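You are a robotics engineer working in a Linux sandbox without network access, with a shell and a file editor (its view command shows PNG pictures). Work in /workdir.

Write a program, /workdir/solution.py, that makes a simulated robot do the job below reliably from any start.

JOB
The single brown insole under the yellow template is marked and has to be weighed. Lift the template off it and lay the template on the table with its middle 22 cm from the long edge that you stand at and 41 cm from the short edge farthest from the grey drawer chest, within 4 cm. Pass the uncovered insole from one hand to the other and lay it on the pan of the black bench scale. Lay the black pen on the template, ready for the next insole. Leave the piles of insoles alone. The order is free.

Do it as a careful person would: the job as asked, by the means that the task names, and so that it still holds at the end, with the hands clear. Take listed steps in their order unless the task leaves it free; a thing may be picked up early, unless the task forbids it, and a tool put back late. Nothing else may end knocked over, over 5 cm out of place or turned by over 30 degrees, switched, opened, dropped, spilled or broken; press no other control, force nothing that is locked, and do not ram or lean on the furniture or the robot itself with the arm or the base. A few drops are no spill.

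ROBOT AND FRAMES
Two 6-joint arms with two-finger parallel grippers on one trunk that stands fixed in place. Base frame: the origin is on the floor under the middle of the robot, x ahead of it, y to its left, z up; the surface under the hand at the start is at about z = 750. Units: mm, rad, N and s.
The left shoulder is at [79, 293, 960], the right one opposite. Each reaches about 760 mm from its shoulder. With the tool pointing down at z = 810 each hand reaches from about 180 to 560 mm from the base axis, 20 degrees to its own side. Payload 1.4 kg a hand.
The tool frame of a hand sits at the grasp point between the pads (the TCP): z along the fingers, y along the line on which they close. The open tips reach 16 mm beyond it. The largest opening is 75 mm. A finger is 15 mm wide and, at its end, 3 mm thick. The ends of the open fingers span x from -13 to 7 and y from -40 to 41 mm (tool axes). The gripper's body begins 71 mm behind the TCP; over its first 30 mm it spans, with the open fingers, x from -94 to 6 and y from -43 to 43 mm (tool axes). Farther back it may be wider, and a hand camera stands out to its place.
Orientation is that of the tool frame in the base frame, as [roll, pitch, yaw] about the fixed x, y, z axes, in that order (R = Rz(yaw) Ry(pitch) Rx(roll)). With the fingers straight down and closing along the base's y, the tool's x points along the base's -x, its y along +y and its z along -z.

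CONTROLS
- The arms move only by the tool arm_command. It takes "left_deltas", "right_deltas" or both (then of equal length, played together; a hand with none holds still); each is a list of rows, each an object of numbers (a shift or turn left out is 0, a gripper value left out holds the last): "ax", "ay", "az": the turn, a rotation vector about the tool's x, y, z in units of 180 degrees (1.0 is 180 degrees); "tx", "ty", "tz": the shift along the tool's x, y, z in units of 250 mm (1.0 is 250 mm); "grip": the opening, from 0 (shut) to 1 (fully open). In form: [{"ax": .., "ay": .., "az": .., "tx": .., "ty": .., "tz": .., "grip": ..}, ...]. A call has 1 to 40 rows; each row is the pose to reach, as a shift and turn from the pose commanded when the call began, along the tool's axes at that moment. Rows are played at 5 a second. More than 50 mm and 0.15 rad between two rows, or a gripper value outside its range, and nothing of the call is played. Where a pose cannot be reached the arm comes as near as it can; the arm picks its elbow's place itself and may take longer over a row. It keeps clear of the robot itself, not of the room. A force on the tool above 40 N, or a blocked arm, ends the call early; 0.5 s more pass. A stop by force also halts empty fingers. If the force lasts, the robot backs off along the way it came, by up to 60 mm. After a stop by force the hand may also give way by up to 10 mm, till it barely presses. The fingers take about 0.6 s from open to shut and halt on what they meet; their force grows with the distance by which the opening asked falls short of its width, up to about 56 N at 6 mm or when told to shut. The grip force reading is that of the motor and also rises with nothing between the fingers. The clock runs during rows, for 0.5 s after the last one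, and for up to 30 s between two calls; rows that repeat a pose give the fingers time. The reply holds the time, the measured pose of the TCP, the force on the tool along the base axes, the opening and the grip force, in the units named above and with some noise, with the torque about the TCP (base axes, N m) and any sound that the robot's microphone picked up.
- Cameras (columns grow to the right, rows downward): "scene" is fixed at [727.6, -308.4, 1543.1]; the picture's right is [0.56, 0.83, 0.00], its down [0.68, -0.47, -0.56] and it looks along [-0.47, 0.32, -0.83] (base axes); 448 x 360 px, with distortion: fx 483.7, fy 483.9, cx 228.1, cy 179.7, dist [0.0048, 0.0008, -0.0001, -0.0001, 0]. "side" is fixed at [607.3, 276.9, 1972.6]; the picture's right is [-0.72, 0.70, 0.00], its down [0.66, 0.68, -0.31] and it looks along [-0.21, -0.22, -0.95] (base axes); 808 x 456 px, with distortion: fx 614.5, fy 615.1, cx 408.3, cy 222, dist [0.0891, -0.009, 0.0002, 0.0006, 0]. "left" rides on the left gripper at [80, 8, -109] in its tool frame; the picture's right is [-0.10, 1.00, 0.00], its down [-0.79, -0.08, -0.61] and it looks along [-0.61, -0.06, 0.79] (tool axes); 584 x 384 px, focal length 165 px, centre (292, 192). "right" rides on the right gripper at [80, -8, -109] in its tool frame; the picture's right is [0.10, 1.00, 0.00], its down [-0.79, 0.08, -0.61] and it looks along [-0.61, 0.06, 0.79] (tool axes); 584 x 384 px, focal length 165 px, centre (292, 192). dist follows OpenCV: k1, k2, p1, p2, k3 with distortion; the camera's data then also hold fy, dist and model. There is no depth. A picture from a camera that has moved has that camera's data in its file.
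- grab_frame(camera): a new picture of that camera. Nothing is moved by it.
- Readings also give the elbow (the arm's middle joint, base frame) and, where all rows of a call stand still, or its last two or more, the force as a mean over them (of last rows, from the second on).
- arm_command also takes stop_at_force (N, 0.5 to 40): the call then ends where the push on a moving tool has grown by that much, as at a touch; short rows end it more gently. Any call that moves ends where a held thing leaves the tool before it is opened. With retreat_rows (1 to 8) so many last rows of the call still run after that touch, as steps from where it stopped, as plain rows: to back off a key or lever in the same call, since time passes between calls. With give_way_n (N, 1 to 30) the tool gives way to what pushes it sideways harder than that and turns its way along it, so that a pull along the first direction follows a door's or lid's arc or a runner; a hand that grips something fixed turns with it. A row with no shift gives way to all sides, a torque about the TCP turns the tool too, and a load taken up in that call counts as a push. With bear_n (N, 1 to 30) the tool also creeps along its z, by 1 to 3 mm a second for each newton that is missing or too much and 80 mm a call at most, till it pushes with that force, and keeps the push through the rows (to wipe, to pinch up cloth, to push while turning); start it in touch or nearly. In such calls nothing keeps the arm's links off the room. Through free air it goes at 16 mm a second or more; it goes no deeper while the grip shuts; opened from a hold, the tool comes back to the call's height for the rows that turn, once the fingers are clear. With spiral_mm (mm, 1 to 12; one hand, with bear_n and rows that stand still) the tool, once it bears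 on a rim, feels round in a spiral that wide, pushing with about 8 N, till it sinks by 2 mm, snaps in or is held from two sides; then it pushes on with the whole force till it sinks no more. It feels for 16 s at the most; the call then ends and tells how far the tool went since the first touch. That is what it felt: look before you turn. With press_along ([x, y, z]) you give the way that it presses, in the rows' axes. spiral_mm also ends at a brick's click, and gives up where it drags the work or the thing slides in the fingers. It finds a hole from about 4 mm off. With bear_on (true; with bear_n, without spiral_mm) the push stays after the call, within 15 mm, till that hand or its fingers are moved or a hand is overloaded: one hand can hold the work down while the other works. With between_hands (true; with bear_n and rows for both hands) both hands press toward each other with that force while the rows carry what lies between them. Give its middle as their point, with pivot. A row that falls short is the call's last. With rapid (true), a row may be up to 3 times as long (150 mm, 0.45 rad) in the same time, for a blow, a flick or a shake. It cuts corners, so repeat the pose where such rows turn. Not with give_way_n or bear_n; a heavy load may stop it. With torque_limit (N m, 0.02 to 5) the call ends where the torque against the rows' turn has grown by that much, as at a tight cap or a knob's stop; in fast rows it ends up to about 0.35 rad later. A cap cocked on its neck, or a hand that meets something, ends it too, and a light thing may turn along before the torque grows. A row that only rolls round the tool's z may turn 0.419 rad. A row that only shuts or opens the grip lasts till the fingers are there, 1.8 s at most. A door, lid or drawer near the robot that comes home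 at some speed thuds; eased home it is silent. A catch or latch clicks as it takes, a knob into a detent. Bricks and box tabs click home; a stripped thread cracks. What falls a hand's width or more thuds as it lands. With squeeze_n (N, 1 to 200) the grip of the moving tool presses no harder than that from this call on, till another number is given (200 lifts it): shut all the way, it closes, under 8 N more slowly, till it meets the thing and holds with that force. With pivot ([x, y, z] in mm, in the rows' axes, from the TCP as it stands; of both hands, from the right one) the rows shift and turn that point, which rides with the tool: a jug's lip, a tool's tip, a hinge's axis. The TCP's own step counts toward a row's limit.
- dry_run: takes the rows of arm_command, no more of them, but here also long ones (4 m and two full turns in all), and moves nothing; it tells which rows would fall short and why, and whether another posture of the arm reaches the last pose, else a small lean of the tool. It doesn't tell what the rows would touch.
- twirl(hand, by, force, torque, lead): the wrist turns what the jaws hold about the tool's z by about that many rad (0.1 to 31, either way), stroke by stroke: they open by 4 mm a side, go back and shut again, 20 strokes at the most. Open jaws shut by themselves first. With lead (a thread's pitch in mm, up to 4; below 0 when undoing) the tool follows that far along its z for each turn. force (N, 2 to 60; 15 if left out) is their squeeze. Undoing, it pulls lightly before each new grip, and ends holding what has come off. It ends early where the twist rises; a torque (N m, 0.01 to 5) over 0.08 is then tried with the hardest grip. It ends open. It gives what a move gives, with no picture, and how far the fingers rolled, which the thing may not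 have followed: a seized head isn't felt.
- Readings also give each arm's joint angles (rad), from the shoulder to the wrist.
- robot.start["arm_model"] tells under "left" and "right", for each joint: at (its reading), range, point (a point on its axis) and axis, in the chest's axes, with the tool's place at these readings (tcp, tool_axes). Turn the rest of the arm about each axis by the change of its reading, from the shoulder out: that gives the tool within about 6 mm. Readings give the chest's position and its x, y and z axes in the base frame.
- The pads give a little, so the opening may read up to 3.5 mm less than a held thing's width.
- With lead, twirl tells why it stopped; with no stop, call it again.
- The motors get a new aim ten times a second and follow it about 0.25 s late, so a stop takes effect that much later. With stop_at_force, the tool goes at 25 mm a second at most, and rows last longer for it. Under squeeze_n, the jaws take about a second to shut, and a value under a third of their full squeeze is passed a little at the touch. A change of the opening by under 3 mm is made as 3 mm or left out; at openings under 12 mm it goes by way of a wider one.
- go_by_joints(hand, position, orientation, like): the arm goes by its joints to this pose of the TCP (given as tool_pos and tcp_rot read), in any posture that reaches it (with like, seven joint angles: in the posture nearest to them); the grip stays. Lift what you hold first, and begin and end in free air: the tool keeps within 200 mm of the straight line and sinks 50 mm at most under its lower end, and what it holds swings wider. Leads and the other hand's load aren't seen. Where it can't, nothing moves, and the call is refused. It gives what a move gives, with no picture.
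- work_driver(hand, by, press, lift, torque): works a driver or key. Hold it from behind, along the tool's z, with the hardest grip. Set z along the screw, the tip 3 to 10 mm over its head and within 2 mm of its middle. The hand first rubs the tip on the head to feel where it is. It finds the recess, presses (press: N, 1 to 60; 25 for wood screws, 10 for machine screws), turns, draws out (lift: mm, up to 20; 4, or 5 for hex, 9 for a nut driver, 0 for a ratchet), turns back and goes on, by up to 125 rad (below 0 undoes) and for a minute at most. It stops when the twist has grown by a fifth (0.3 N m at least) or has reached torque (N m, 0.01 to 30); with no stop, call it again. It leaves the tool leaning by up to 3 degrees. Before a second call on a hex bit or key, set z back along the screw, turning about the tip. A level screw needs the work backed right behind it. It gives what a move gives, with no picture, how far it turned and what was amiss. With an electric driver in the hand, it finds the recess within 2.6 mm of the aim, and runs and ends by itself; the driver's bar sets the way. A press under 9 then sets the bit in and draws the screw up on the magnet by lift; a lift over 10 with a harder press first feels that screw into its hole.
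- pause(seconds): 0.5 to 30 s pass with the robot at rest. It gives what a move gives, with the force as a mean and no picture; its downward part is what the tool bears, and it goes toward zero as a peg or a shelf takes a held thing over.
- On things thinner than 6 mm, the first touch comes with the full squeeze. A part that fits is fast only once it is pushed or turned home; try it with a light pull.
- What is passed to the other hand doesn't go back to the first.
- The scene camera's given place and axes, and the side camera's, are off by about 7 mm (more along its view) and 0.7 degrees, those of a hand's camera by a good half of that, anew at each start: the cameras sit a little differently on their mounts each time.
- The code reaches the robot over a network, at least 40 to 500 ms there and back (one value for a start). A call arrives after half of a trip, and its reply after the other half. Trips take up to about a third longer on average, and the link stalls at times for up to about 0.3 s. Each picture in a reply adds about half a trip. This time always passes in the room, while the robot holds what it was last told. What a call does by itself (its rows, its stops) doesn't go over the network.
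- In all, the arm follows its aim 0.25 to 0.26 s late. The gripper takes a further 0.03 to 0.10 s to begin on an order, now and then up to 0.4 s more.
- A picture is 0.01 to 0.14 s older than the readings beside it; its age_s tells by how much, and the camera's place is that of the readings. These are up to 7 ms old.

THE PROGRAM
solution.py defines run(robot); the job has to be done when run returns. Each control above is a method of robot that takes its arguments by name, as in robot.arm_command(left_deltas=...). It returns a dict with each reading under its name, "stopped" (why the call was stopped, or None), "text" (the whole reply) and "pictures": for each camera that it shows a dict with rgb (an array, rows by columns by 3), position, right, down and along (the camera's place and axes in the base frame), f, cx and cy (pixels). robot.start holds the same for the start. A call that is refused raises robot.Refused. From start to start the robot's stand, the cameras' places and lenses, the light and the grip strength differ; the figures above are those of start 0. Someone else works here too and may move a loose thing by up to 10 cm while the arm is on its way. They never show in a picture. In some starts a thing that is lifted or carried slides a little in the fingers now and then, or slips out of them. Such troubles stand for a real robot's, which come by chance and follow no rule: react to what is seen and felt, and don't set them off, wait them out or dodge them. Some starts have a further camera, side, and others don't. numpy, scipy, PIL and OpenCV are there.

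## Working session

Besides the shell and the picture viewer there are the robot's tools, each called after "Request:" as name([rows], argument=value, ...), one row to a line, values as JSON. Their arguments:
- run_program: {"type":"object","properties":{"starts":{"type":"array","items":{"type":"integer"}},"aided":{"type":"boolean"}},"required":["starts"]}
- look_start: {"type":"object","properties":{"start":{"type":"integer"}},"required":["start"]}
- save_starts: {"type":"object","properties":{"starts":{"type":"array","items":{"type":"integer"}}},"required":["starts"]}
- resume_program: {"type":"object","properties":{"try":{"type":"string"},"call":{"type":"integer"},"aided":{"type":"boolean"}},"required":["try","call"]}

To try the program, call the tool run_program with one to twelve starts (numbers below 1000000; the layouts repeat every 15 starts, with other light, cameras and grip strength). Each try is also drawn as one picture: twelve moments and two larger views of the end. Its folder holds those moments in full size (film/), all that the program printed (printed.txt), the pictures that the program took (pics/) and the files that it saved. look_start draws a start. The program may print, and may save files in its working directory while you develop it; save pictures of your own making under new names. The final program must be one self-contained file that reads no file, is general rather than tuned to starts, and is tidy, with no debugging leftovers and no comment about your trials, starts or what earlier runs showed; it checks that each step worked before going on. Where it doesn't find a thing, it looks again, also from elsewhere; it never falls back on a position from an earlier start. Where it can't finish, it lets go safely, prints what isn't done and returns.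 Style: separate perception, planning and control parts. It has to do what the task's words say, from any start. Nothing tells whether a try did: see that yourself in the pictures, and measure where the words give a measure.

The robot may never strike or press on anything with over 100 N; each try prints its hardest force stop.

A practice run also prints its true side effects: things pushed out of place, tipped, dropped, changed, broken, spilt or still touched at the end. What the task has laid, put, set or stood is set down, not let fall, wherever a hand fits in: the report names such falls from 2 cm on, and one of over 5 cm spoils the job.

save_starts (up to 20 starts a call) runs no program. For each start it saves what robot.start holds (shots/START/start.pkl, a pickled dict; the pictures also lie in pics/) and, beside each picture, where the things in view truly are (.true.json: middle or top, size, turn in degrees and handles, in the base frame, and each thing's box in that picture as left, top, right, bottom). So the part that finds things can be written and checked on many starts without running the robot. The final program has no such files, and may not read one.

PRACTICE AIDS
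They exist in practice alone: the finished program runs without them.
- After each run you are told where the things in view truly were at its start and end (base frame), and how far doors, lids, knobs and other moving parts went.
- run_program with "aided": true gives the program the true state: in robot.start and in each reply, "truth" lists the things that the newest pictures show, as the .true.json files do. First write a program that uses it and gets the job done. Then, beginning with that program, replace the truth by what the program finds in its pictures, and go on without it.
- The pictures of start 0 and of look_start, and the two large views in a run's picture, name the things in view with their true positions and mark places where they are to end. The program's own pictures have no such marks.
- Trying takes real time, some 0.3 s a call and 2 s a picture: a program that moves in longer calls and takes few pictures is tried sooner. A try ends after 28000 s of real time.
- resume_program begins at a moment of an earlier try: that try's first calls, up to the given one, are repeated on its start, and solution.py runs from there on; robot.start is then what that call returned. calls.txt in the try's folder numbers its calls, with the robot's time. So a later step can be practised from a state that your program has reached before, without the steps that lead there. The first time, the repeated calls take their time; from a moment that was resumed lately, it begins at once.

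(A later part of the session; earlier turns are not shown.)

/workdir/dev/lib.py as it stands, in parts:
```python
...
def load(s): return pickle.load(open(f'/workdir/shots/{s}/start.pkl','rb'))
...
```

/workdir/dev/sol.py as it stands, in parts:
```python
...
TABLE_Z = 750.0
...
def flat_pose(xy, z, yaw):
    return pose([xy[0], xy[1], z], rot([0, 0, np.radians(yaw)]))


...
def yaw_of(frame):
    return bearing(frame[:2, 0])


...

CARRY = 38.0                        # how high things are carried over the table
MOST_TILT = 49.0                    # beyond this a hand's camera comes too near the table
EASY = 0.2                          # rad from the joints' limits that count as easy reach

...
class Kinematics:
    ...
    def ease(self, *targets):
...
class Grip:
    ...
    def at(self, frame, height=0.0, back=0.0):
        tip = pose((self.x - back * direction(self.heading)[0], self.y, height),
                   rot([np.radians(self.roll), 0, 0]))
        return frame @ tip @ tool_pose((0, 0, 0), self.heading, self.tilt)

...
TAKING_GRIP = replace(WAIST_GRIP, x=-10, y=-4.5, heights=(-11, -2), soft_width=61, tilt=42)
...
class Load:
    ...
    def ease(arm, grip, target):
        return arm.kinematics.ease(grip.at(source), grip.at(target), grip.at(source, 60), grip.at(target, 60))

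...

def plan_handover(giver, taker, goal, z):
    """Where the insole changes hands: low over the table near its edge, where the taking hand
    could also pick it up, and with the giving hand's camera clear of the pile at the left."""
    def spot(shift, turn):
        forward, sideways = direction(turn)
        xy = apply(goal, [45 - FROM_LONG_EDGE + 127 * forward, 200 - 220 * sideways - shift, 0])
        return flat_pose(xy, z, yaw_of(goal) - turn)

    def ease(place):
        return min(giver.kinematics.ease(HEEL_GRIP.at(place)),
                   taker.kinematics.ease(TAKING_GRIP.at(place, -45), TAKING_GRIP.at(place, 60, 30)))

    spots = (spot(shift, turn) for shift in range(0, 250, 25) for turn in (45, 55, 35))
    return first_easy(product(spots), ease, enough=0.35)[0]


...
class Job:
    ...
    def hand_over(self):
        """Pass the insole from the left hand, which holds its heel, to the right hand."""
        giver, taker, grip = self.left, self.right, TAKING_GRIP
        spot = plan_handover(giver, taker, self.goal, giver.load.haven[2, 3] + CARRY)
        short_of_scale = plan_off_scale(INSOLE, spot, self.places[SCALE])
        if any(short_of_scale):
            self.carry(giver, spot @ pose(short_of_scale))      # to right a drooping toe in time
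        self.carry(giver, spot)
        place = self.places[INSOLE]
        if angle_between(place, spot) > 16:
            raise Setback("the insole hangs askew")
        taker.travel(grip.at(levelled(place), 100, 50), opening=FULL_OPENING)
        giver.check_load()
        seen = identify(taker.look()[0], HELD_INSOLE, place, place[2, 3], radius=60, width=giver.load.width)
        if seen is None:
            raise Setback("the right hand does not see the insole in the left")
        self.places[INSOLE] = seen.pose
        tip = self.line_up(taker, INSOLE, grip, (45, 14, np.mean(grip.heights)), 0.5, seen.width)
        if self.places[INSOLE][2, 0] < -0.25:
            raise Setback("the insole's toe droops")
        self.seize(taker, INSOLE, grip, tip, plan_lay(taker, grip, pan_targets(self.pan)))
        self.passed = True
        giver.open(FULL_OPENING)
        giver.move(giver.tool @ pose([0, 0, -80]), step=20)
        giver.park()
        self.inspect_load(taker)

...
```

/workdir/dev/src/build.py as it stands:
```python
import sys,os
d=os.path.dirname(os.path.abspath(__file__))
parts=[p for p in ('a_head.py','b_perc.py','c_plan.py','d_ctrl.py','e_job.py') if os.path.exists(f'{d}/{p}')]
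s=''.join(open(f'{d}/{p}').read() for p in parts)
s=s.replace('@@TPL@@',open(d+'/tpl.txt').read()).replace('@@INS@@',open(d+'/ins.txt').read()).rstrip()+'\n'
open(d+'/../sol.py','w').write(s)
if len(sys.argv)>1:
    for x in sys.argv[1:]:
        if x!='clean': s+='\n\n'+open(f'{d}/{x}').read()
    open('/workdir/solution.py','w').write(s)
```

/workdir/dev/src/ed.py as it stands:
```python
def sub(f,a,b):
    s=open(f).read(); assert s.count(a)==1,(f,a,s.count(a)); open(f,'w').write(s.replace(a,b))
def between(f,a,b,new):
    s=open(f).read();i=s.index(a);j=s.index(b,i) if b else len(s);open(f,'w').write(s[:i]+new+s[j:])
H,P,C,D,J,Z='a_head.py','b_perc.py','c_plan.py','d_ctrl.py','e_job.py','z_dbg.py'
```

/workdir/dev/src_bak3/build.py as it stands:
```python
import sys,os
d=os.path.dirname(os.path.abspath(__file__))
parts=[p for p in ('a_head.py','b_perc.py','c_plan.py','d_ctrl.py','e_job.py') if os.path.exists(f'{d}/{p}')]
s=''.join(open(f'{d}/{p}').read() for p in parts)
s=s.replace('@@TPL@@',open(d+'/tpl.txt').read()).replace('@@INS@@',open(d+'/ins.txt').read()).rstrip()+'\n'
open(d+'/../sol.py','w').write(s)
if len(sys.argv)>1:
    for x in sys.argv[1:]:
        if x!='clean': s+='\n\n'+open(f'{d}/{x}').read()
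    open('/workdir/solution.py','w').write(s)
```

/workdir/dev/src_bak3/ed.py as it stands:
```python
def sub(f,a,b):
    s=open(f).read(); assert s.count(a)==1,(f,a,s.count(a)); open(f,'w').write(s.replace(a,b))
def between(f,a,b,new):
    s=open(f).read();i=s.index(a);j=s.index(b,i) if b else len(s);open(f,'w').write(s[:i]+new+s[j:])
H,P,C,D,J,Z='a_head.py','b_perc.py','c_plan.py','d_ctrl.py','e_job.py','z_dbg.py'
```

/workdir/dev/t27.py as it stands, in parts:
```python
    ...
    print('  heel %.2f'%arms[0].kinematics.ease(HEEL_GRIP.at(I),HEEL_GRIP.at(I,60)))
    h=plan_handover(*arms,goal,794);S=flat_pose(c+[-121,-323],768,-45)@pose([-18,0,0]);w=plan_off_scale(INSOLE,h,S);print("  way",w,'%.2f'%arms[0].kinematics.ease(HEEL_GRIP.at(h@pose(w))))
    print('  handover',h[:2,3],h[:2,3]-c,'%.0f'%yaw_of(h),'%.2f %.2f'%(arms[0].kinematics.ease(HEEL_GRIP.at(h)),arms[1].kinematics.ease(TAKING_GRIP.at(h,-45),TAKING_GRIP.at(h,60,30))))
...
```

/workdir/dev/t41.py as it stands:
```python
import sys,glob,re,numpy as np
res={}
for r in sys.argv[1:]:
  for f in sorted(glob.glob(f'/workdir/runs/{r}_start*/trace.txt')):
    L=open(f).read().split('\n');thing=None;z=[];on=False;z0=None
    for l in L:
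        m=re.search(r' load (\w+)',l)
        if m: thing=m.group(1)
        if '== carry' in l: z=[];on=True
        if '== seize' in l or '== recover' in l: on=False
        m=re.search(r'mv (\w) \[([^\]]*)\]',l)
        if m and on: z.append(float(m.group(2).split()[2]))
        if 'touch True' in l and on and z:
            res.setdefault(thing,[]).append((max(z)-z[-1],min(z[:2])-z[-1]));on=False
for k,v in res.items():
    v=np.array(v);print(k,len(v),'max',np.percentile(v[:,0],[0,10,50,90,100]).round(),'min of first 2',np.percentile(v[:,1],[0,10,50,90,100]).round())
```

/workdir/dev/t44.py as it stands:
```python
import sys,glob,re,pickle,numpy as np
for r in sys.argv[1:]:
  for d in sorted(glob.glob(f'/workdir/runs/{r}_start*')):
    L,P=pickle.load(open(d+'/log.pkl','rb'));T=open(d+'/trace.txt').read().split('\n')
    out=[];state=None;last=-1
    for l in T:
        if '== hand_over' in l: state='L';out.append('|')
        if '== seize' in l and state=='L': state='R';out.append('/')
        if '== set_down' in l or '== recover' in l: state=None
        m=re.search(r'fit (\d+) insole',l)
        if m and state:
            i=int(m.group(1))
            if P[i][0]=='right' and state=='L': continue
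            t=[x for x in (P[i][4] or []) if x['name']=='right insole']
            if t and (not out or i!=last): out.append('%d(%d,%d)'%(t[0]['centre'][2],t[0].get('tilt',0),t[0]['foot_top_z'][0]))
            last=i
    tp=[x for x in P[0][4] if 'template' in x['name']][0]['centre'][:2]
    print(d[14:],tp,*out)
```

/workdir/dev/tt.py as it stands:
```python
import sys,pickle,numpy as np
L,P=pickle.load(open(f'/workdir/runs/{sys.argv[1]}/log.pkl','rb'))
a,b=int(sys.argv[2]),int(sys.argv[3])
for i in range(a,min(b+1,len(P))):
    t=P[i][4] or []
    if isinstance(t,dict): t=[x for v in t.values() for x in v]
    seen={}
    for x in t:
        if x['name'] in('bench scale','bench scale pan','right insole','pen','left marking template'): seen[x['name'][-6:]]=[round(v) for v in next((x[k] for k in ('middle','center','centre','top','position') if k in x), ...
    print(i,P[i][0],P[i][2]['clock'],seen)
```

```bash
cd /workdir/dev/src; cat > /tmp/e.py <<'E'
from ed import *
sub(C,'''CARRY = 38.0                        # how high things are carried over the table
''','''CARRY = 38.0                        # how high things are carried over the table
HANDOVER_HEIGHT = 60.0              # enough for the insole's toe to pass over the scale
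''')
sub(C,'def plan_handover(giver, taker, goal, z):','def plan_handover(giver, taker, goal):')
sub(C,'return flat_pose(xy, z, yaw_of(goal) - turn)','return flat_pose(xy, TABLE_Z + HANDOVER_HEIGHT, yaw_of(goal) - turn)')
sub(C,'''taker.kinematics.ease(TAKING_GRIP.at(place, -45), TAKING_GRIP.at(place, 60, 30)))''','''taker.kinematics.ease(TAKING_GRIP.at(place, -HANDOVER_HEIGHT), TAKING_GRIP.at(place, 60, 30)))''')
sub(J,'plan_handover(giver, taker, self.goal, giver.load.haven[2, 3] + CARRY)','plan_handover(giver, taker, self.goal)')
E
PYTHONPATH=. python3 /tmp/e.py; python3 build.py z_dbg.py; cd ..; sed -i 's/plan_handover(\*arms,goal,794)/plan_handover(*arms,goal)/' t27.py;  python3 t27.py | grep -v "tpl\|pan \|heel\|pen"
```

```text
[501.   98.5]
  way (0, 0, 0) 0.61
  handover [438.2  35.2] [-62.8 -63.3] -90 0.61 0.49
[607.5 205. ]
  way (-60, 0, 0) 0.19
  handover [479.9 100.9] [-127.6 -104.1] -100 0.36 0.36
[608.  63.]
  way (-30, 0, 0) 0.42
  handover [509.8 -35.7] [-98.2 -98.7] -90 0.40 0.36
[537. 134.]
  way (0, 0, 0) 0.53
  handover [474.2  70.7] [-62.8 -63.3] -90 0.53 0.35
[572.  98.]
  way (0, 0, 0) 0.40
  handover [479.8  29.2] [-92.2 -68.8] -100 0.40 0.46
[572. 169.]
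  way (0, 0, 0) 0.37
  handover [479.8 100.2] [-92.2 -68.8] -100 0.37 0.36
```

Request:
run_program(starts=[1088,1007,1003,1006,0,2013], aided=true)

```text
start 1088: the program ran to its end; ended at 270 s after 239 calls; force stops 0; side effects: none; picture: runs/042_start1088/film.png
truly, at the start (base frame, mm): left marking template middle [607.0, 63.0, 759.0], turned -45.0 degrees; table marking spot top [587.0, -120.0, 750.0], turned -135.0 degrees; right insole middle [616.0, 64.0, 756.0], turned -45.0 degrees; bench scale pan top [487.0, -260.0, 768.0], turned -135.0 degrees; pen middle [412.0, -47.0, 755.0], turned -108.0 degrees; bench scale tare button middle [374.0, -225.0, 769.0], slid to -0.0 (shut 0.0, open 2.0); bench scale middle [474.0, -247.0, 759.0], turned -135.0 degrees; marked left insole middle [379.0, -514.0, 805.0], turned 136.0 degrees; marked left insole middle [379.0, -524.0, 818.0], turned 132.0 degrees; marked left insole middle [381.0, -531.0, 824.0], turned 131.0 degrees; marked left insole middle [385.0, -528.0, 812.0], turned 132.0 degrees; marked left insole middle [389.0, -517.0, 793.0], turned 136.0 degrees; marked left insole middle [395.0, -502.0, 768.0], turned 137.0 degrees; marked left insole middle [391.0, -522.0, 799.0], turned 135.0 degrees; marked left insole middle [398.0, -521.0, 787.0], turned 138.0 degrees; marked left insole middle [400.0, -517.0, 775.0], turned 136.0 degrees
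truly, at the end (base frame, mm): left marking template middle [570.0, -98.0, 755.0], turned -45.0 degrees; table marking spot top [587.0, -120.0, 750.0], turned -135.0 degrees; right insole middle [488.0, -266.0, 773.0], turned -135.0 degrees; bench scale pan top [487.0, -260.0, 768.0], turned -135.0 degrees; pen middle [582.0, -113.0, 764.0], turned -45.0 degrees; marked left insole middle [379.0, -524.0, 818.0], turned 132.0 degrees; marked left insole middle [381.0, -531.0, 824.0], turned 131.0 degrees; marked left insole middle [379.0, -514.0, 805.0], turned 136.0 degrees; marked left insole middle [385.0, -528.0, 812.0], turned 132.0 degrees; marked left insole middle [391.0, -522.0, 799.0], turned 135.0 degrees; marked left insole middle [389.0, -517.0, 793.0], turned 136.0 degrees; marked left insole middle [398.0, -521.0, 787.0], turned 138.0 degrees; marked left insole middle [395.0, -502.0, 768.0], turned 137.0 degrees; marked left insole middle [406.0, -520.0, 781.0], turned 138.0 degrees; marked left insole middle [400.0, -517.0, 775.0], turned 136.0 degrees; bench scale tare button middle [374.0, -226.0, 769.0], slid to -0.0 (shut 0.0, open 2.0)
truly, parts that move: bench scale tare button slides from 0 (shut) to 2 (open) mm: -0 at the start, -0 to -0 on the way, -0 at the end
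Done: laying the template at its place on the table
Done: passing the insole from hand to hand onto the scale
Done: laying the pen on the template

start 1007: the program ran to its end; ended at 307 s after 268 calls; force stops 0; side effects: none; picture: runs/042_start1007/film.png
truly, at the start (base frame, mm): left marking template middle [608.0, 63.0, 759.0], turned -45.0 degrees; table marking spot top [587.0, -120.0, 750.0], turned -135.0 degrees; right insole middle [616.0, 64.0, 756.0], turned -45.0 degrees; bench scale pan top [486.0, -260.0, 768.0], turned -135.0 degrees; pen middle [412.0, -47.0, 755.0], turned -108.0 degrees; bench scale tare button middle [374.0, -226.0, 769.0], slid to -0.0 (shut 0.0, open 2.0); bench scale middle [474.0, -247.0, 759.0], turned -135.0 degrees; marked left insole middle [379.0, -514.0, 805.0], turned 136.0 degrees; marked left insole middle [379.0, -524.0, 818.0], turned 132.0 degrees; marked left insole middle [381.0, -531.0, 824.0], turned 131.0 degrees; marked left insole middle [385.0, -528.0, 812.0], turned 132.0 degrees; marked left insole middle [389.0, -517.0, 793.0], turned 136.0 degrees; marked left insole middle [391.0, -522.0, 799.0], turned 135.0 degrees; marked left insole middle [394.0, -502.0, 768.0], turned 137.0 degrees; marked left insole middle [398.0, -521.0, 787.0], turned 138.0 degrees; marked left insole middle [400.0, -517.0, 775.0], turned 136.0 degrees
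truly, at the end (base frame, mm): left marking template middle [574.0, -94.0, 755.0], turned -45.0 degrees; table marking spot top [587.0, -120.0, 750.0], turned -135.0 degrees; right insole middle [471.0, -257.0, 773.0], turned -136.0 degrees; bench scale pan top [486.0, -260.0, 768.0], turned -135.0 degrees; pen middle [590.0, -112.0, 764.0], turned -44.0 degrees; marked left insole middle [381.0, -531.0, 824.0], turned 131.0 degrees; marked left insole middle [379.0, -524.0, 818.0], turned 132.0 degrees; marked left insole middle [379.0, -514.0, 805.0], turned 136.0 degrees; marked left insole middle [385.0, -528.0, 812.0], turned 132.0 degrees; marked left insole middle [391.0, -522.0, 799.0], turned 135.0 degrees; marked left insole middle [389.0, -517.0, 793.0], turned 136.0 degrees; marked left insole middle [398.0, -521.0, 787.0], turned 138.0 degrees; marked left insole middle [394.0, -502.0, 768.0], turned 137.0 degrees; marked left insole middle [406.0, -520.0, 781.0], turned 138.0 degrees; marked left insole middle [400.0, -517.0, 775.0], turned 136.0 degrees; marked left insole middle [406.0, -512.0, 761.0], turned 142.0 degrees
truly, parts that move: bench scale tare button slides from 0 (shut) to 2 (open) mm: -0 at the start, -0 to -0 on the way, -0 at the end
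Setback in laying the template at its place on the table: the fingers are not astride the template.
Done: laying the template at its place on the table
Done: passing the insole from hand to hand onto the scale
Done: laying the pen on the template

start 1003: the program ran to its end; ended at 307 s after 231 calls; force stops 0; side effects: none; picture: runs/042_start1003/film.png
truly, at the start (base frame, mm): left marking template middle [572.0, 169.0, 759.0], turned -45.0 degrees; table marking spot top [552.0, -14.0, 750.0], turned -135.0 degrees; right insole middle [580.0, 170.0, 756.0], turned -45.0 degrees; bench scale pan top [451.0, -154.0, 768.0], turned -135.0 degrees; pen middle [376.0, 59.0, 755.0], turned -108.0 degrees; bench scale tare button middle [339.0, -119.0, 769.0], slid to -0.0 (shut 0.0, open 2.0); bench scale middle [438.0, -141.0, 759.0], turned -135.0 degrees; marked left insole middle [344.0, -408.0, 805.0], turned 136.0 degrees; marked left insole middle [344.0, -418.0, 818.0], turned 132.0 degrees; marked left insole middle [346.0, -425.0, 824.0], turned 131.0 degrees; marked left insole middle [349.0, -422.0, 812.0], turned 132.0 degrees; marked left insole middle [354.0, -411.0, 793.0], turned 136.0 degrees; marked left insole middle [356.0, -416.0, 799.0], turned 135.0 degrees; marked left insole middle [359.0, -396.0, 768.0], turned 137.0 degrees; left insole middle [681.0, 267.0, 791.0], turned -45.0 degrees; left insole middle [679.0, 273.0, 785.0], turned -45.0 degrees
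truly, at the end (base frame, mm): left marking template middle [548.0, 8.0, 755.0], turned -47.0 degrees; table marking spot top [552.0, -14.0, 750.0], turned -135.0 degrees; right insole middle [452.0, -151.0, 773.0], turned -134.0 degrees; bench scale pan top [451.0, -154.0, 768.0], turned -135.0 degrees; pen middle [559.0, -1.0, 764.0], turned -46.0 degrees; marked left insole middle [346.0, -425.0, 824.0], turned 131.0 degrees; marked left insole middle [344.0, -418.0, 818.0], turned 132.0 degrees; marked left insole middle [349.0, -422.0, 812.0], turned 132.0 degrees; marked left insole middle [344.0, -408.0, 805.0], turned 136.0 degrees; marked left insole middle [356.0, -416.0, 799.0], turned 135.0 degrees; marked left insole middle [354.0, -411.0, 793.0], turned 136.0 degrees; marked left insole middle [363.0, -415.0, 787.0], turned 138.0 degrees; marked left insole middle [371.0, -414.0, 781.0], turned 138.0 degrees; marked left insole middle [365.0, -411.0, 775.0], turned 136.0 degrees; marked left insole middle [359.0, -396.0, 768.0], turned 137.0 degrees; marked left insole middle [371.0, -405.0, 761.0], turned 142.0 degrees
truly, parts that move: bench scale tare button slides from 0 (shut) to 2 (open) mm: -0 at the start, -0 to -0 on the way, -0 at the end
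Done: laying the template at its place on the table
Done: passing the insole from hand to hand onto the scale
Done: laying the pen on the template

start 1006: the program ran to its end; ended at 282 s after 248 calls; force stops 0; side effects: none; picture: runs/042_start1006/film.png
truly, at the start (base frame, mm): left marking template middle [607.0, 205.0, 759.0], turned -45.0 degrees; table marking spot top [587.0, 21.0, 750.0], turned -135.0 degrees; right insole middle [616.0, 206.0, 756.0], turned -45.0 degrees; bench scale pan top [487.0, -119.0, 768.0], turned -135.0 degrees; pen middle [412.0, 95.0, 755.0], turned -108.0 degrees; bench scale tare button middle [374.0, -84.0, 769.0], slid to -0.0 (shut 0.0, open 2.0); bench scale middle [474.0, -106.0, 759.0], turned -135.0 degrees; marked left insole middle [379.0, -373.0, 805.0], turned 136.0 degrees; marked left insole middle [379.0, -383.0, 818.0], turned 132.0 degrees; marked left insole middle [381.0, -389.0, 824.0], turned 131.0 degrees; marked left insole middle [385.0, -386.0, 812.0], turned 132.0 degrees; marked left insole middle [389.0, -376.0, 793.0], turned 136.0 degrees; marked left insole middle [391.0, -381.0, 799.0], turned 135.0 degrees; marked left insole middle [395.0, -361.0, 768.0], turned 137.0 degrees; marked left insole middle [398.0, -380.0, 787.0], turned 138.0 degrees; marked left insole middle [400.0, -376.0, 775.0], turned 136.0 degrees
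truly, at the end (base frame, mm): left marking template middle [576.0, 46.0, 755.0], turned -47.0 degrees; table marking spot top [587.0, 21.0, 750.0], turned -135.0 degrees; right insole middle [485.0, -128.0, 773.0], turned -135.0 degrees; bench scale pan top [487.0, -119.0, 768.0], turned -135.0 degrees; pen middle [594.0, 34.0, 764.0], turned -46.0 degrees; marked left insole middle [381.0, -389.0, 824.0], turned 131.0 degrees; marked left insole middle [379.0, -383.0, 818.0], turned 132.0 degrees; marked left insole middle [385.0, -386.0, 812.0], turned 132.0 degrees; marked left insole middle [379.0, -373.0, 805.0], turned 136.0 degrees; marked left insole middle [391.0, -381.0, 799.0], turned 135.0 degrees; marked left insole middle [389.0, -376.0, 793.0], turned 136.0 degrees; marked left insole middle [398.0, -380.0, 787.0], turned 138.0 degrees; marked left insole middle [406.0, -379.0, 781.0], turned 138.0 degrees; marked left insole middle [400.0, -376.0, 775.0], turned 136.0 degrees; marked left insole middle [395.0, -361.0, 768.0], turned 137.0 degrees; marked left insole middle [406.0, -370.0, 761.0], turned 142.0 degrees
truly, parts that move: bench scale tare button slides from 0 (shut) to 2 (open) mm: -0 at the start, -0 to -0 on the way, -0 at the end
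Done: laying the template at its place on the table
Done: passing the insole from hand to hand onto the scale
Done: laying the pen on the template

start 0: the program ran to its end; ended at 221 s after 223 calls; force stops 0; side effects: none; picture: runs/042_start0/film.png
truly, at the start (base frame, mm): left marking template middle [501.0, 98.0, 759.0], turned -45.0 degrees; table marking spot top [481.0, -85.0, 750.0], turned -135.0 degrees; right insole middle [510.0, 99.0, 756.0], turned -45.0 degrees; bench scale pan top [380.0, -225.0, 768.0], turned -135.0 degrees; pen middle [305.0, -11.0, 755.0], turned -108.0 degrees; bench scale tare button middle [268.0, -190.0, 769.0], slid to -0.0 (shut 0.0, open 2.0); left insole middle [611.0, 197.0, 791.0], turned -45.0 degrees; left insole middle [608.0, 202.0, 785.0], turned -45.0 degrees; bench scale middle [368.0, -212.0, 759.0], turned -135.0 degrees; left insole middle [619.0, 214.0, 780.0], turned -47.0 degrees; left insole middle [624.0, 230.0, 774.0], turned -49.0 degrees; left insole middle [629.0, 243.0, 767.0], turned -51.0 degrees; left insole middle [633.0, 253.0, 761.0], turned -51.0 degrees; left insole middle [636.0, 262.0, 755.0], turned -52.0 degrees; paper slip middle [541.0, -272.0, 751.0], its own corners [[532.0, -228.0, 750.0], [497.0, -264.0, 750.0], [549.0, -316.0, 750.0], [585.0, -281.0, 750.0]], 100% lying open; marked left insole middle [273.0, -479.0, 805.0], turned 136.0 degrees
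truly, at the end (base frame, mm): left marking template middle [470.0, -43.0, 755.0], turned -45.0 degrees; table marking spot top [481.0, -85.0, 750.0], turned -135.0 degrees; right insole middle [374.0, -227.0, 773.0], turned -135.0 degrees; bench scale pan top [380.0, -225.0, 768.0], turned -135.0 degrees; pen middle [489.0, -58.0, 764.0], turned -44.0 degrees; marked left insole middle [275.0, -495.0, 824.0], turned 131.0 degrees; marked left insole middle [273.0, -489.0, 818.0], turned 132.0 degrees; marked left insole middle [279.0, -492.0, 812.0], turned 132.0 degrees; marked left insole middle [273.0, -479.0, 805.0], turned 136.0 degrees; marked left insole middle [285.0, -487.0, 799.0], turned 135.0 degrees; marked left insole middle [283.0, -482.0, 793.0], turned 136.0 degrees; marked left insole middle [292.0, -486.0, 787.0], turned 138.0 degrees; marked left insole middle [300.0, -485.0, 781.0], turned 138.0 degrees; marked left insole middle [294.0, -482.0, 775.0], turned 136.0 degrees; marked left insole middle [288.0, -467.0, 768.0], turned 137.0 degrees; marked left insole middle [300.0, -476.0, 761.0], turned 142.0 degrees
truly, parts that move: bench scale tare button slides from 0 (shut) to 2 (open) mm: -0 at the start, -0 to -0 on the way, -0 at the end
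Done: laying the template at its place on the table
Done: passing the insole from hand to hand onto the scale
Done: laying the pen on the template

start 2013: the program ran to its end; ended at 231 s after 203 calls; force stops 0; side effects: none; picture: runs/042_start2013/film.png
truly, at the start (base frame, mm): left marking template middle [537.0, 134.0, 759.0], turned -45.0 degrees; table marking spot top [516.0, -49.0, 750.0], turned -135.0 degrees; right insole middle [545.0, 135.0, 756.0], turned -45.0 degrees; bench scale pan top [416.0, -190.0, 768.0], turned -135.0 degrees; pen middle [341.0, 24.0, 755.0], turned -108.0 degrees; bench scale tare button middle [303.0, -155.0, 769.0], slid to -0.0 (shut 0.0, open 2.0); bench scale middle [403.0, -177.0, 759.0], turned -135.0 degrees; marked left insole middle [308.0, -444.0, 805.0], turned 136.0 degrees; paper slip middle [576.0, -237.0, 751.0], its own corners [[568.0, -193.0, 750.0], [532.0, -228.0, 750.0], [585.0, -281.0, 750.0], [620.0, -245.0, 750.0]], 100% lying open; marked left insole middle [308.0, -454.0, 818.0], turned 132.0 degrees; marked left insole middle [324.0, -432.0, 768.0], turned 137.0 degrees; marked left insole middle [311.0, -460.0, 824.0], turned 131.0 degrees; marked left insole middle [318.0, -447.0, 793.0], turned 136.0 degrees; marked left insole middle [314.0, -457.0, 812.0], turned 132.0 degrees; marked left insole middle [321.0, -452.0, 799.0], turned 135.0 degrees; marked left insole middle [327.0, -450.0, 787.0], turned 138.0 degrees
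truly, at the end (base frame, mm): left marking template middle [497.0, -18.0, 755.0], turned -46.0 degrees; table marking spot top [516.0, -49.0, 750.0], turned -135.0 degrees; right insole middle [415.0, -187.0, 773.0], turned -136.0 degrees; bench scale pan top [416.0, -190.0, 768.0], turned -135.0 degrees; pen middle [512.0, -29.0, 764.0], turned -44.0 degrees; marked left insole middle [311.0, -460.0, 824.0], turned 131.0 degrees; marked left insole middle [308.0, -454.0, 818.0], turned 132.0 degrees; marked left insole middle [314.0, -457.0, 812.0], turned 132.0 degrees; marked left insole middle [308.0, -444.0, 805.0], turned 136.0 degrees; marked left insole middle [321.0, -452.0, 799.0], turned 135.0 degrees; marked left insole middle [318.0, -447.0, 793.0], turned 136.0 degrees; marked left insole middle [327.0, -450.0, 787.0], turned 138.0 degrees; marked left insole middle [335.0, -449.0, 781.0], turned 138.0 degrees; marked left insole middle [330.0, -446.0, 775.0], turned 136.0 degrees; marked left insole middle [324.0, -432.0, 768.0], turned 137.0 degrees; marked left insole middle [335.0, -441.0, 761.0], turned 142.0 degrees
truly, parts that move: bench scale tare button slides from 0 (shut) to 2 (open) mm: -0 at the start, -0 to -0 on the way, -0 at the end
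Done: laying the template at its place on the table
Done: passing the insole from hand to hand onto the scale
Done: laying the pen on the template
```

```bash
cd /workdir/dev; python3 t44.py 042; python3 t41.py 042; grep -B28 "not astride" /workdir/runs/042_start1007/trace.txt | cut -c1-130 | grep -v " fit"; for s in 1088 1007 1003 1006 0 2013; do python3 tt.py 042_start$s 0 30 | awk '{print $1,$5,$6,$7,$9,$10,$11}' | awk '{k=$2$3$4$5$6$7; if(k!=p) printf "%s  ", $0; p=k}'; echo; done
```

```text
042_start0 [501.0, 98.0] | 803(3,791) / 803(4,789) 803(4,791)
042_start1003 [572.0, 169.0] | 817(7,795) 816(5,798) / 818(5,799) 803(0,797)
042_start1006 [607.0, 205.0] | 811(4,796) 811(2,800) / 812(3,800) 805(2,795)
042_start1007 [608.0, 63.0] | 791(16,750) 814(7,793) 814(7,792) / 811(8,788) 805(3,792)
042_start1088 [607.0, 63.0] | 815(5,797) 811(5,795) / 810(4,794) 805(1,797)
042_start2013 [537.0, 134.0] | 810(4,796) / 809(4,794) 805(1,798)
template 6 max [33. 34. 37. 43. 47.] min of first 2 [21. 21. 23. 25. 27.]
insole 6 max [24. 26. 31. 40. 42.] min of first 2 [20. 21. 22. 32. 36.]
pen 6 max [34. 34. 36. 40. 40.] min of first 2 [22. 23. 25. 26. 27.]
  22.5     mv l [586.3  75.4 800.5] err [-2.2 -0.9 -1.7] F [ 1.   0.1 -0.3] o 44.1 0.1   
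  23.7     mv l [588.8  75.7 804.1] err [-1.8 -1.9 -1.7] F [ 5.5 -2.4 -1. ] o 44.1 0.1   
  23.7  follow template [-23.1  -2.3  45.5]
  25.1     mv l [595.6  77.4 788.5] err [ 2.  -2.8  9. ] F [-7.4  2.2  2.4] o 44.1 0.1   
  26.1     mv l [592.2  79.1 776.9] err [ 2.7 -2.2  8.2] F [0.2 0.  1. ] o 44.1 0.1   
  26.1  follow template [-23.    0.7  19.5]
  27.5     mv l [589.7  79.8 766.1] err [ 0.1 -1.5  5.1] F [-5.3  1.2  1.3] o 44.1 0.1   
  28.5     mv l [592.2  79.1 767.4] err [-0.1 -1.4  3.3] F [-2.7  0.3  2.1] o 44.1 0.1   
  29.4     mv l [591.8  79.6 767.2] err [-0.7 -1.   1.2] F [-3.2  0.7  0.8] o 44.1 0.2   
  30.4     mv l [591.4  79.6 767.4] err [-1.6 -0.6 -0.6] F [-3.8  1.5 -0.8] o 44.1 0.1   
  31.3     mv l [592.6  79.3 769.2] err [-1.4 -0.4 -0.7] F [-5.5  1.2 -0.6] o 44.1 0.1   
  31.3  follow template [-23.5   1.6  11.4]
  32.7     mv l [592.7  78.9 769.2] err [-1.3 -0.8  1.8] F [-3.8  1.   1.4] o 44.1 0.1   
  33.6     mv l [592.8  79.1 769.2] err [-1.1 -0.8  4.3] F [-5.5  2.3  0.8] o 44.1 0.0   
  34.6     mv l [592.8  79.5 767.4] err [-1.  -0.5  5. ] F [-3.8  1.7  3. ] o 44.1 0.1   
  35.5     mv l [593.8  78.6 766.2] err [-0.  -1.2  6.3] F [-3.8  1.4  2.3] o 44.1 0.0   
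  36.4     mv l [595.5  78.1 766.7] err [ 2.2 -2.   9.3] F [-2.9  0.4  2. ] o 44.1 0.0   
  36.4 touch True [595.5  78.1 766.7]
  36.4  follow template [-20.5   3.    8.9]
  36.4 == seize
  36.4 PRINT Setback in laying the template at its place on the table: the fingers are not astride the template.
0 [607, 63, 759], [616, 64, 756],  10 [608, 63, 759], [616, 64, 756],  11 [606, 63, 793], [615, 64, 756],  12 [570, -94, 779], [615, 64, 756],  13 [570, -97, 755], [615, 64, 756],  23 [570, -97, 755], [611, 63, 789],  24 [570, -97, 755], [513, -16, 815],  25 [570, -97, 755], [513, -33, 811],  
0 [608, 63, 759], [616, 64, 756],  16 [609, 64, 794], [617, 63, 756],  17 [578, -84, 779], [617, 63, 756],  18 [580, -88, 755], [617, 63, 756],  28 [580, -88, 755], [617, 64, 793],  29 [574, -94, 755], [501, 5, 791],  30 [574, -94, 755], [499, -3, 814],  
0 [572, 169, 759], [580, 170, 756],  9 [572, 169, 759], [580, 170, 755],  10 [574, 171, 797], [581, 171, 756],  11 [548, 12, 778], [581, 171, 756],  12 [548, 8, 755], [581, 171, 756],  24 [548, 8, 755], [584, 174, 793],  25 [548, 8, 755], [485, 118, 817],  26 [548, 8, 755], [476, 85, 816],  28 [548, 8, 755], [476, 84, 816],  30 [548, 8, 755], [477, 84, 817],  
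0 [607, 205, 759], [616, 206, 756],  12 [608, 204, 759], [616, 206, 755],  13 [606, 204, 792], [616, 205, 756],  14 [577, 57, 779], [616, 205, 756],  15 [581, 54, 755], [616, 205, 756],  24 [581, 54, 755], [615, 206, 792],  25 [581, 54, 755], [488, 170, 811],  26 [581, 54, 755], [471, 98, 811],  30 [581, 54, 755], [471, 98, 812],  
0 [501, 98, 759], [510, 99, 756],  9 [502, 98, 759], [510, 99, 755],  10 [500, 99, 793], [510, 100, 756],  11 [469, -37, 779], [510, 100, 756],  12 [470, -43, 755], [510, 100, 756],  21 [470, -43, 755], [514, 99, 790],  22 [470, -43, 755], [439, 51, 803],  27 [470, -43, 755], [439, 51, 802],  28 [470, -43, 755], [439, 51, 803],  29 [470, -43, 755], [372, -227, 803],  30 [470, -43, 755], [374, -227, 773],  
0 [537, 134, 759], [545, 135, 756],  9 [537, 134, 759], [545, 135, 755],  10 [537, 133, 795], [546, 134, 756],  11 [497, -14, 777], [546, 134, 756],  12 [497, -18, 755], [546, 134, 756],  22 [497, -18, 755], [546, 137, 790],  23 [497, -18, 755], [472, 80, 810],  28 [497, -18, 755], [470, 79, 809],  29 [497, -18, 755], [412, -184, 805],  30 [497, -18, 755], [415, -187, 773],  
```

```bash
cd /workdir/dev; grep -A42 "== seize" /workdir/runs/042_start1007/trace.txt | awk '/load insole/{f=1} {a[NR]=$0} f&&!d{for(i=NR-8;i<NR;i++)print a[i];d=1} f{print}' | cut -c1-130 | head -60; cat t29.py; python3 t29.py 042 038 037 034
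```

```text
  95.6   fit 18 template 0.96 w1.00 [580.9 -92.3 753.9] [ -1.9  -2.7 -45.2]
--
 127.2 == seize
 130.2     mv l [561.  114.4 749.5] err [ 2.9 -3.7  9.8] F [ 2.5 -0.4  2.5] o 52.8 7.4   
 131.9     mv l [554.4 115.9 774.5] err [ -6.2   1.4 -12.9] F [ 2.2 -1.1 -3.1] o 45.5 12.4   
 133.1     mv l [560.3 115.  787.9] err [ -6.8   1.9 -12.5] F [-1.1  0.2 -2.5] o 45.5 12.4   
 133.1   fit 28 insole 0.73 w0.72 [-57.8   0.7  68.5] [179.9 -40.3 180. ]
 133.1   fit 28 insole 0.73 w0.72 [-57.8   0.7  68.5] [179.9 -40.3 180. ]
 133.1  load insole [-82.6  -0.7  -1.3] [ 0.1  1.7 -0. ] 45.5 12.4
 133.1 == hand_over
 133.1 spot [498.1 -50.1 810. ] [  0.    0.  -89.8]
 133.1 == carry
 134.4     mv l [562.9 115.1 809.4] err [ -3.9   2.9 -11.3] F [ 0.1 -0.2 -3. ] o 48.6 0.5   
 137.1     mv l [562.  114.4 809.5] err [-1.2  3.  -7.5] F [ 5.5 -0.7 -0.7] o 45.1 12.5   
 139.3     mv l [498.5  78.1 816. ] err [0.1 3.6 0.5] F [-7.8  2.8  0.4] o 45.1 12.9   
 140.2     mv l [496.7  77.7 808.5] err [-0.2  3.6  0.9] F [-7.4  1.1  0.9] o 45.1 12.1   
 140.2   fit 29 insole 0.19 w0.71 [-68.4  -0.7  62.3] [-179.9  -32.5  179.5]
 140.2   fit 29 insole 0.13 w0.71 [-61.2  -1.   70.9] [-179.8  -38.   179.4]
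 140.2   fit 29 insole 0.85 w0.72 [-44.6   0.9  77.6] [ 178.2  -52.5 -179.2]
 140.2   fit 29 insole 0.82 w0.72 [-45.2   0.8  78.5] [ 178.3  -52.5 -179.3]
 140.2  load insole [-79.6  -1.6  -2.7] [  1.2 -10.5   0.3] 45.1 12.1
 141.7     mv l [492.7  73.1 807.9] err [ -3.    2.1 -10.6] F [ 7.6 -0.7 -2.1] o 45.1 13.0   
 142.7     mv l [496.   73.5 819.3] err [ -3.    1.1 -10.7] F [ 8.3 -0.4 -2.3] o 45.1 12.7   
 142.7   fit 30 insole 0.58 w0.72 [-49.2   1.   61.9] [ 177.5  -46.9 -178.8]
 142.7   fit 30 insole 0.54 w0.72 [-44.1   0.9  77.4] [ 178.1  -52.7 -179.2]
 142.7   fit 30 insole 0.00 w0.72 [-24.1   0.9  89.8] [ 177.4  -69.7 -178.5]
 142.7   fit 30 insole 0.00 w0.72 [-24.1   0.9  89.8] [ 177.4  -69.7 -178.5]
 142.7   fit 30 insole 0.17 w0.72 [-45.4   0.5  66.7] [ 177.7  -43.9 -178.9]
 142.7   fit 30 insole 0.11 w0.72 [-58.9  -0.9  57.6] [178.8 -35.1 180. ]
 142.7  load insole [-79.6  -1.6  -2.7] [  1.2 -10.5   0.3] 45.1 12.7
 142.7 == carry
 144.0     mv l [494.8  73.5 827.8] err [ -4.    1.  -10.7] F [ 0.5 -0.2 -5.2] o 45.1 12.7   
 145.1     mv l [497.9  27.8 833. ] err [-2.5 -0.3  2.8] F [-6.9  3.2 -0.2] o 45.1 12.8   
 146.1     mv l [497.   30.1 819.6] err [-1.7  0.2  3. ] F [-0.2  0.6  1.2] o 45.1 12.1   
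 146.1   fit 31 insole 0.59 w0.72 [-48.7   1.1  68.3] [ 178.5  -48.7 -179.4]
 146.1   fit 31 insole 0.56 w0.72 [-43.2   0.6  75.5] [ 178.4  -52.6 -179.4]
 146.1   fit 31 insole 0.00 w0.72 [-24.1   0.9  89.8] [ 177.4  -69.7 -178.5]
 146.1   fit 31 insole 0.00 w0.72 [-24.1   0.9  89.8] [ 177.4  -69.7 -178.5]
 146.1   fit 31 insole 0.07 w0.72 [-61.1   0.4  51.3] [ 178.7  -29.3 -179.6]
 146.1   fit 31 insole 0.10 w0.72 [-59.6   0.   52.7] [ 178.5  -32.1 -179.5]
 146.1  load insole [-79.6  -1.6  -2.7] [  1.2 -10.5   0.3] 45.1 12.1
 147.5     mv r [ 271.7 -381.2  978.8] err [ 1.8 -1.1 -1.2] F [ 2.  -0.2 -0.4] o 74.9 0.0   
 151.6     mv r [494.1 -92.2 918.9] err [ 0.1 -1.7  1. ] F [-10.9  -2.1  -2.3] o 74.9 0.1   
 151.6   search 32 insole 0.59 [494.2 -36.3] -90; 0.46 [496.2 -86.3] -87;
 151.6   fit 32 insole 0.72 w0.69 [495.3 -58.5 827.9] [  7.2  25.9 -89. ]
--
 167.4 == seize
 171.1     mv r [499.7 -35.  804.8] err [ 2.4 -1.6  1. ] F [ 1.7 -0.4  0. ] o 48.3 10.5   
 172.9     mv l [496.4  29.6 817.9] err [-2.2 -0.3  1.3] F [-3.2  0.8  0.6] o 47.6 0.2   
 174.2     mv l [496.8  29.7 818. ] err [-1.9 -0.2  1.4] F [-0.9  0.6  0. ] o 74.5 0.1   
 176.0     mv l [493.2  90.7 859.8] err [ -2.8   0.1 -10.2] F [-0.7 -0.3 -2.3] o 74.5 0.0   
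 180.3     mv l [269.6 378.6 977.7] err [-0.3 -1.4 -2.3] F [-0.8 -0.9 -2.7] o 74.5 0.0   
 181.2     mv l [269.7 378.7 977.7] err [-0.2 -1.3 -2.3] F [-0.7 -1.2 -1.3] o 74.5 0.0   
 181.2   fit 37 insole 0.91 w0.77 [10.4 -1.   4.8] [179.2  40.   -1. ]
 181.2   fit 37 insole 0.62 w0.81 [12.2 -6.  -1. ] [179.   41.   -1.6]
 181.2  load insole [-10.6  -0.8  -5.8] [ 0.2 -2.  -0.8] 49.3 18.0
 181.2 == carry
 182.7     mv r [496.3 -34.7 805.1] err [-0.7 -1.4  2.5] F [-9.7 -2.7  0.6] o 49.3 18.2   
 185.2     mv r [ 480.3 -244.   783.1] err [-2.9  0.9 -5.7] F [ 3.9  0.9 -2.3] o 49.3 18.2   
 186.2     mv r [ 482.5 -246.7  791.5] err [-3.4  0.5 -5.6] F [ 1.2  0.3 -2.2] o 49.0 16.8   
import glob,re,sys
n=0;tot=0
for d in sorted(sum((glob.glob(f'/workdir/runs/{r}_start*') for r in sys.argv[1:]),[])):
    L=open(d+'/trace.txt').read().split('\n');held={};ev=[];tot+=1;pend=False;last={}
    for l in L:
        if '== seize' in l: pend=True
        if 'touch True' in l or 'PRINT' in l or 'DROPPED' in l: held={}
        m=re.search(r'mv (\w) .* o ([\d.]+) ([\d.]+)(.*)',l)
        if m:
            s,o,f=m[1],float(m[2]),float(m[3])
            if pend: held[s]=(o,f);pend=False
            elif s in held:
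                if o>74: held.pop(s)
                elif f<0.5*held[s][1] or 'left the' in m[4] or 'stopped' in m[4]: ev.append(f'{l[:6].strip()}{s} o{o}({held[s][0]}) f{f}{"!" if m[4].strip() else ""}')
        m=re.search(r' load (\w+) \[(.*?)\] \[(.*?)\]',l)
        if m:
            a=[float(x) for x in m[3].split()]
            if max(map(abs,a))>7: ev.append(f'{l[:6].strip()} {m[1]} rot {a}')
    if ev: print(d[-13:],*ev,sep=' | ')
print(tot)
/034_start125 | 201.5l o50.4(48.6) f4.8 | 207.1 insole rot [-6.7, -0.3, 7.1] | 210.0 insole rot [-6.7, -0.3, 7.1]
/034_start127 | 41.5l o64.0(64.0) f0.0
/034_start128 | 160.7 insole rot [0.2, -10.4, 3.0] | 166.1 insole rot [2.3, -10.0, 3.4]
ns/037_start0 | 78.1 insole rot [4.1, -8.0, -3.7] | 82.1 insole rot [4.1, -8.0, -3.7] | 103.0l o47.4(48.4) f0.1
ns/037_start1 | 149.9l o45.2(54.5) f0.1
037_start1088 | 133.7l o46.7(54.7) f0.6
/037_start122 | 128.9l o45.8(52.0) f0.0 | 141.4 insole rot [4.0, -9.6, 4.4]
ns/037_start2 | 155.8l o46.9(47.3) f0.0
ns/037_start4 | 157.1l o44.9(54.1) f0.0
038_start1002 | 130.5l o46.0(47.4) f0.0
038_start1003 | 149.4l o45.2(51.6) f0.1
038_start1005 | 148.4l o45.8(54.2) f0.5
038_start1006 | 142.0l o45.1(44.6) f0.0
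038_start1007 | 170.8 insole rot [-5.5, 3.0, 7.4] | 174.2 insole rot [-17.8, -0.4, 14.3] | 207.6l o46.5(52.8) f0.0 | 221.1 insole rot [1.0, -7.3, 4.0] | 222.6 insole rot [1.0, -7.3, 4.0]
038_start1009 | 112.8l o46.2(46.2) f0.2
038_start1022 | 119.7l o45.6(44.5) f0.1 | 131.2 insole rot [0.8, -7.8, 2.6]
038_start1037 | 135.9l o46.5(49.5) f0.1
ns/042_start0 | 116.6l o46.8(50.2) f0.1
042_start1003 | 169.7l o45.2(54.0) f0.1
042_start1006 | 157.9l o45.3(53.6) f0.1
042_start1007 | 40.1l o64.0(64.0) f0.0 | 134.4l o48.6(52.8) f0.5 | 140.2 insole rot [1.2, -10.5, 0.3] | 142.7 insole rot [1.2, -10.5, 0.3] | 146.1 insole rot [1.2, -10.5, 0.3] | 172.9l o47.6(52.8) f0.2
042_start1088 | 145.6l o46.4(54.3) f0.1
042_start2013 | 121.8l o45.1(50.1) f0.1
32
```

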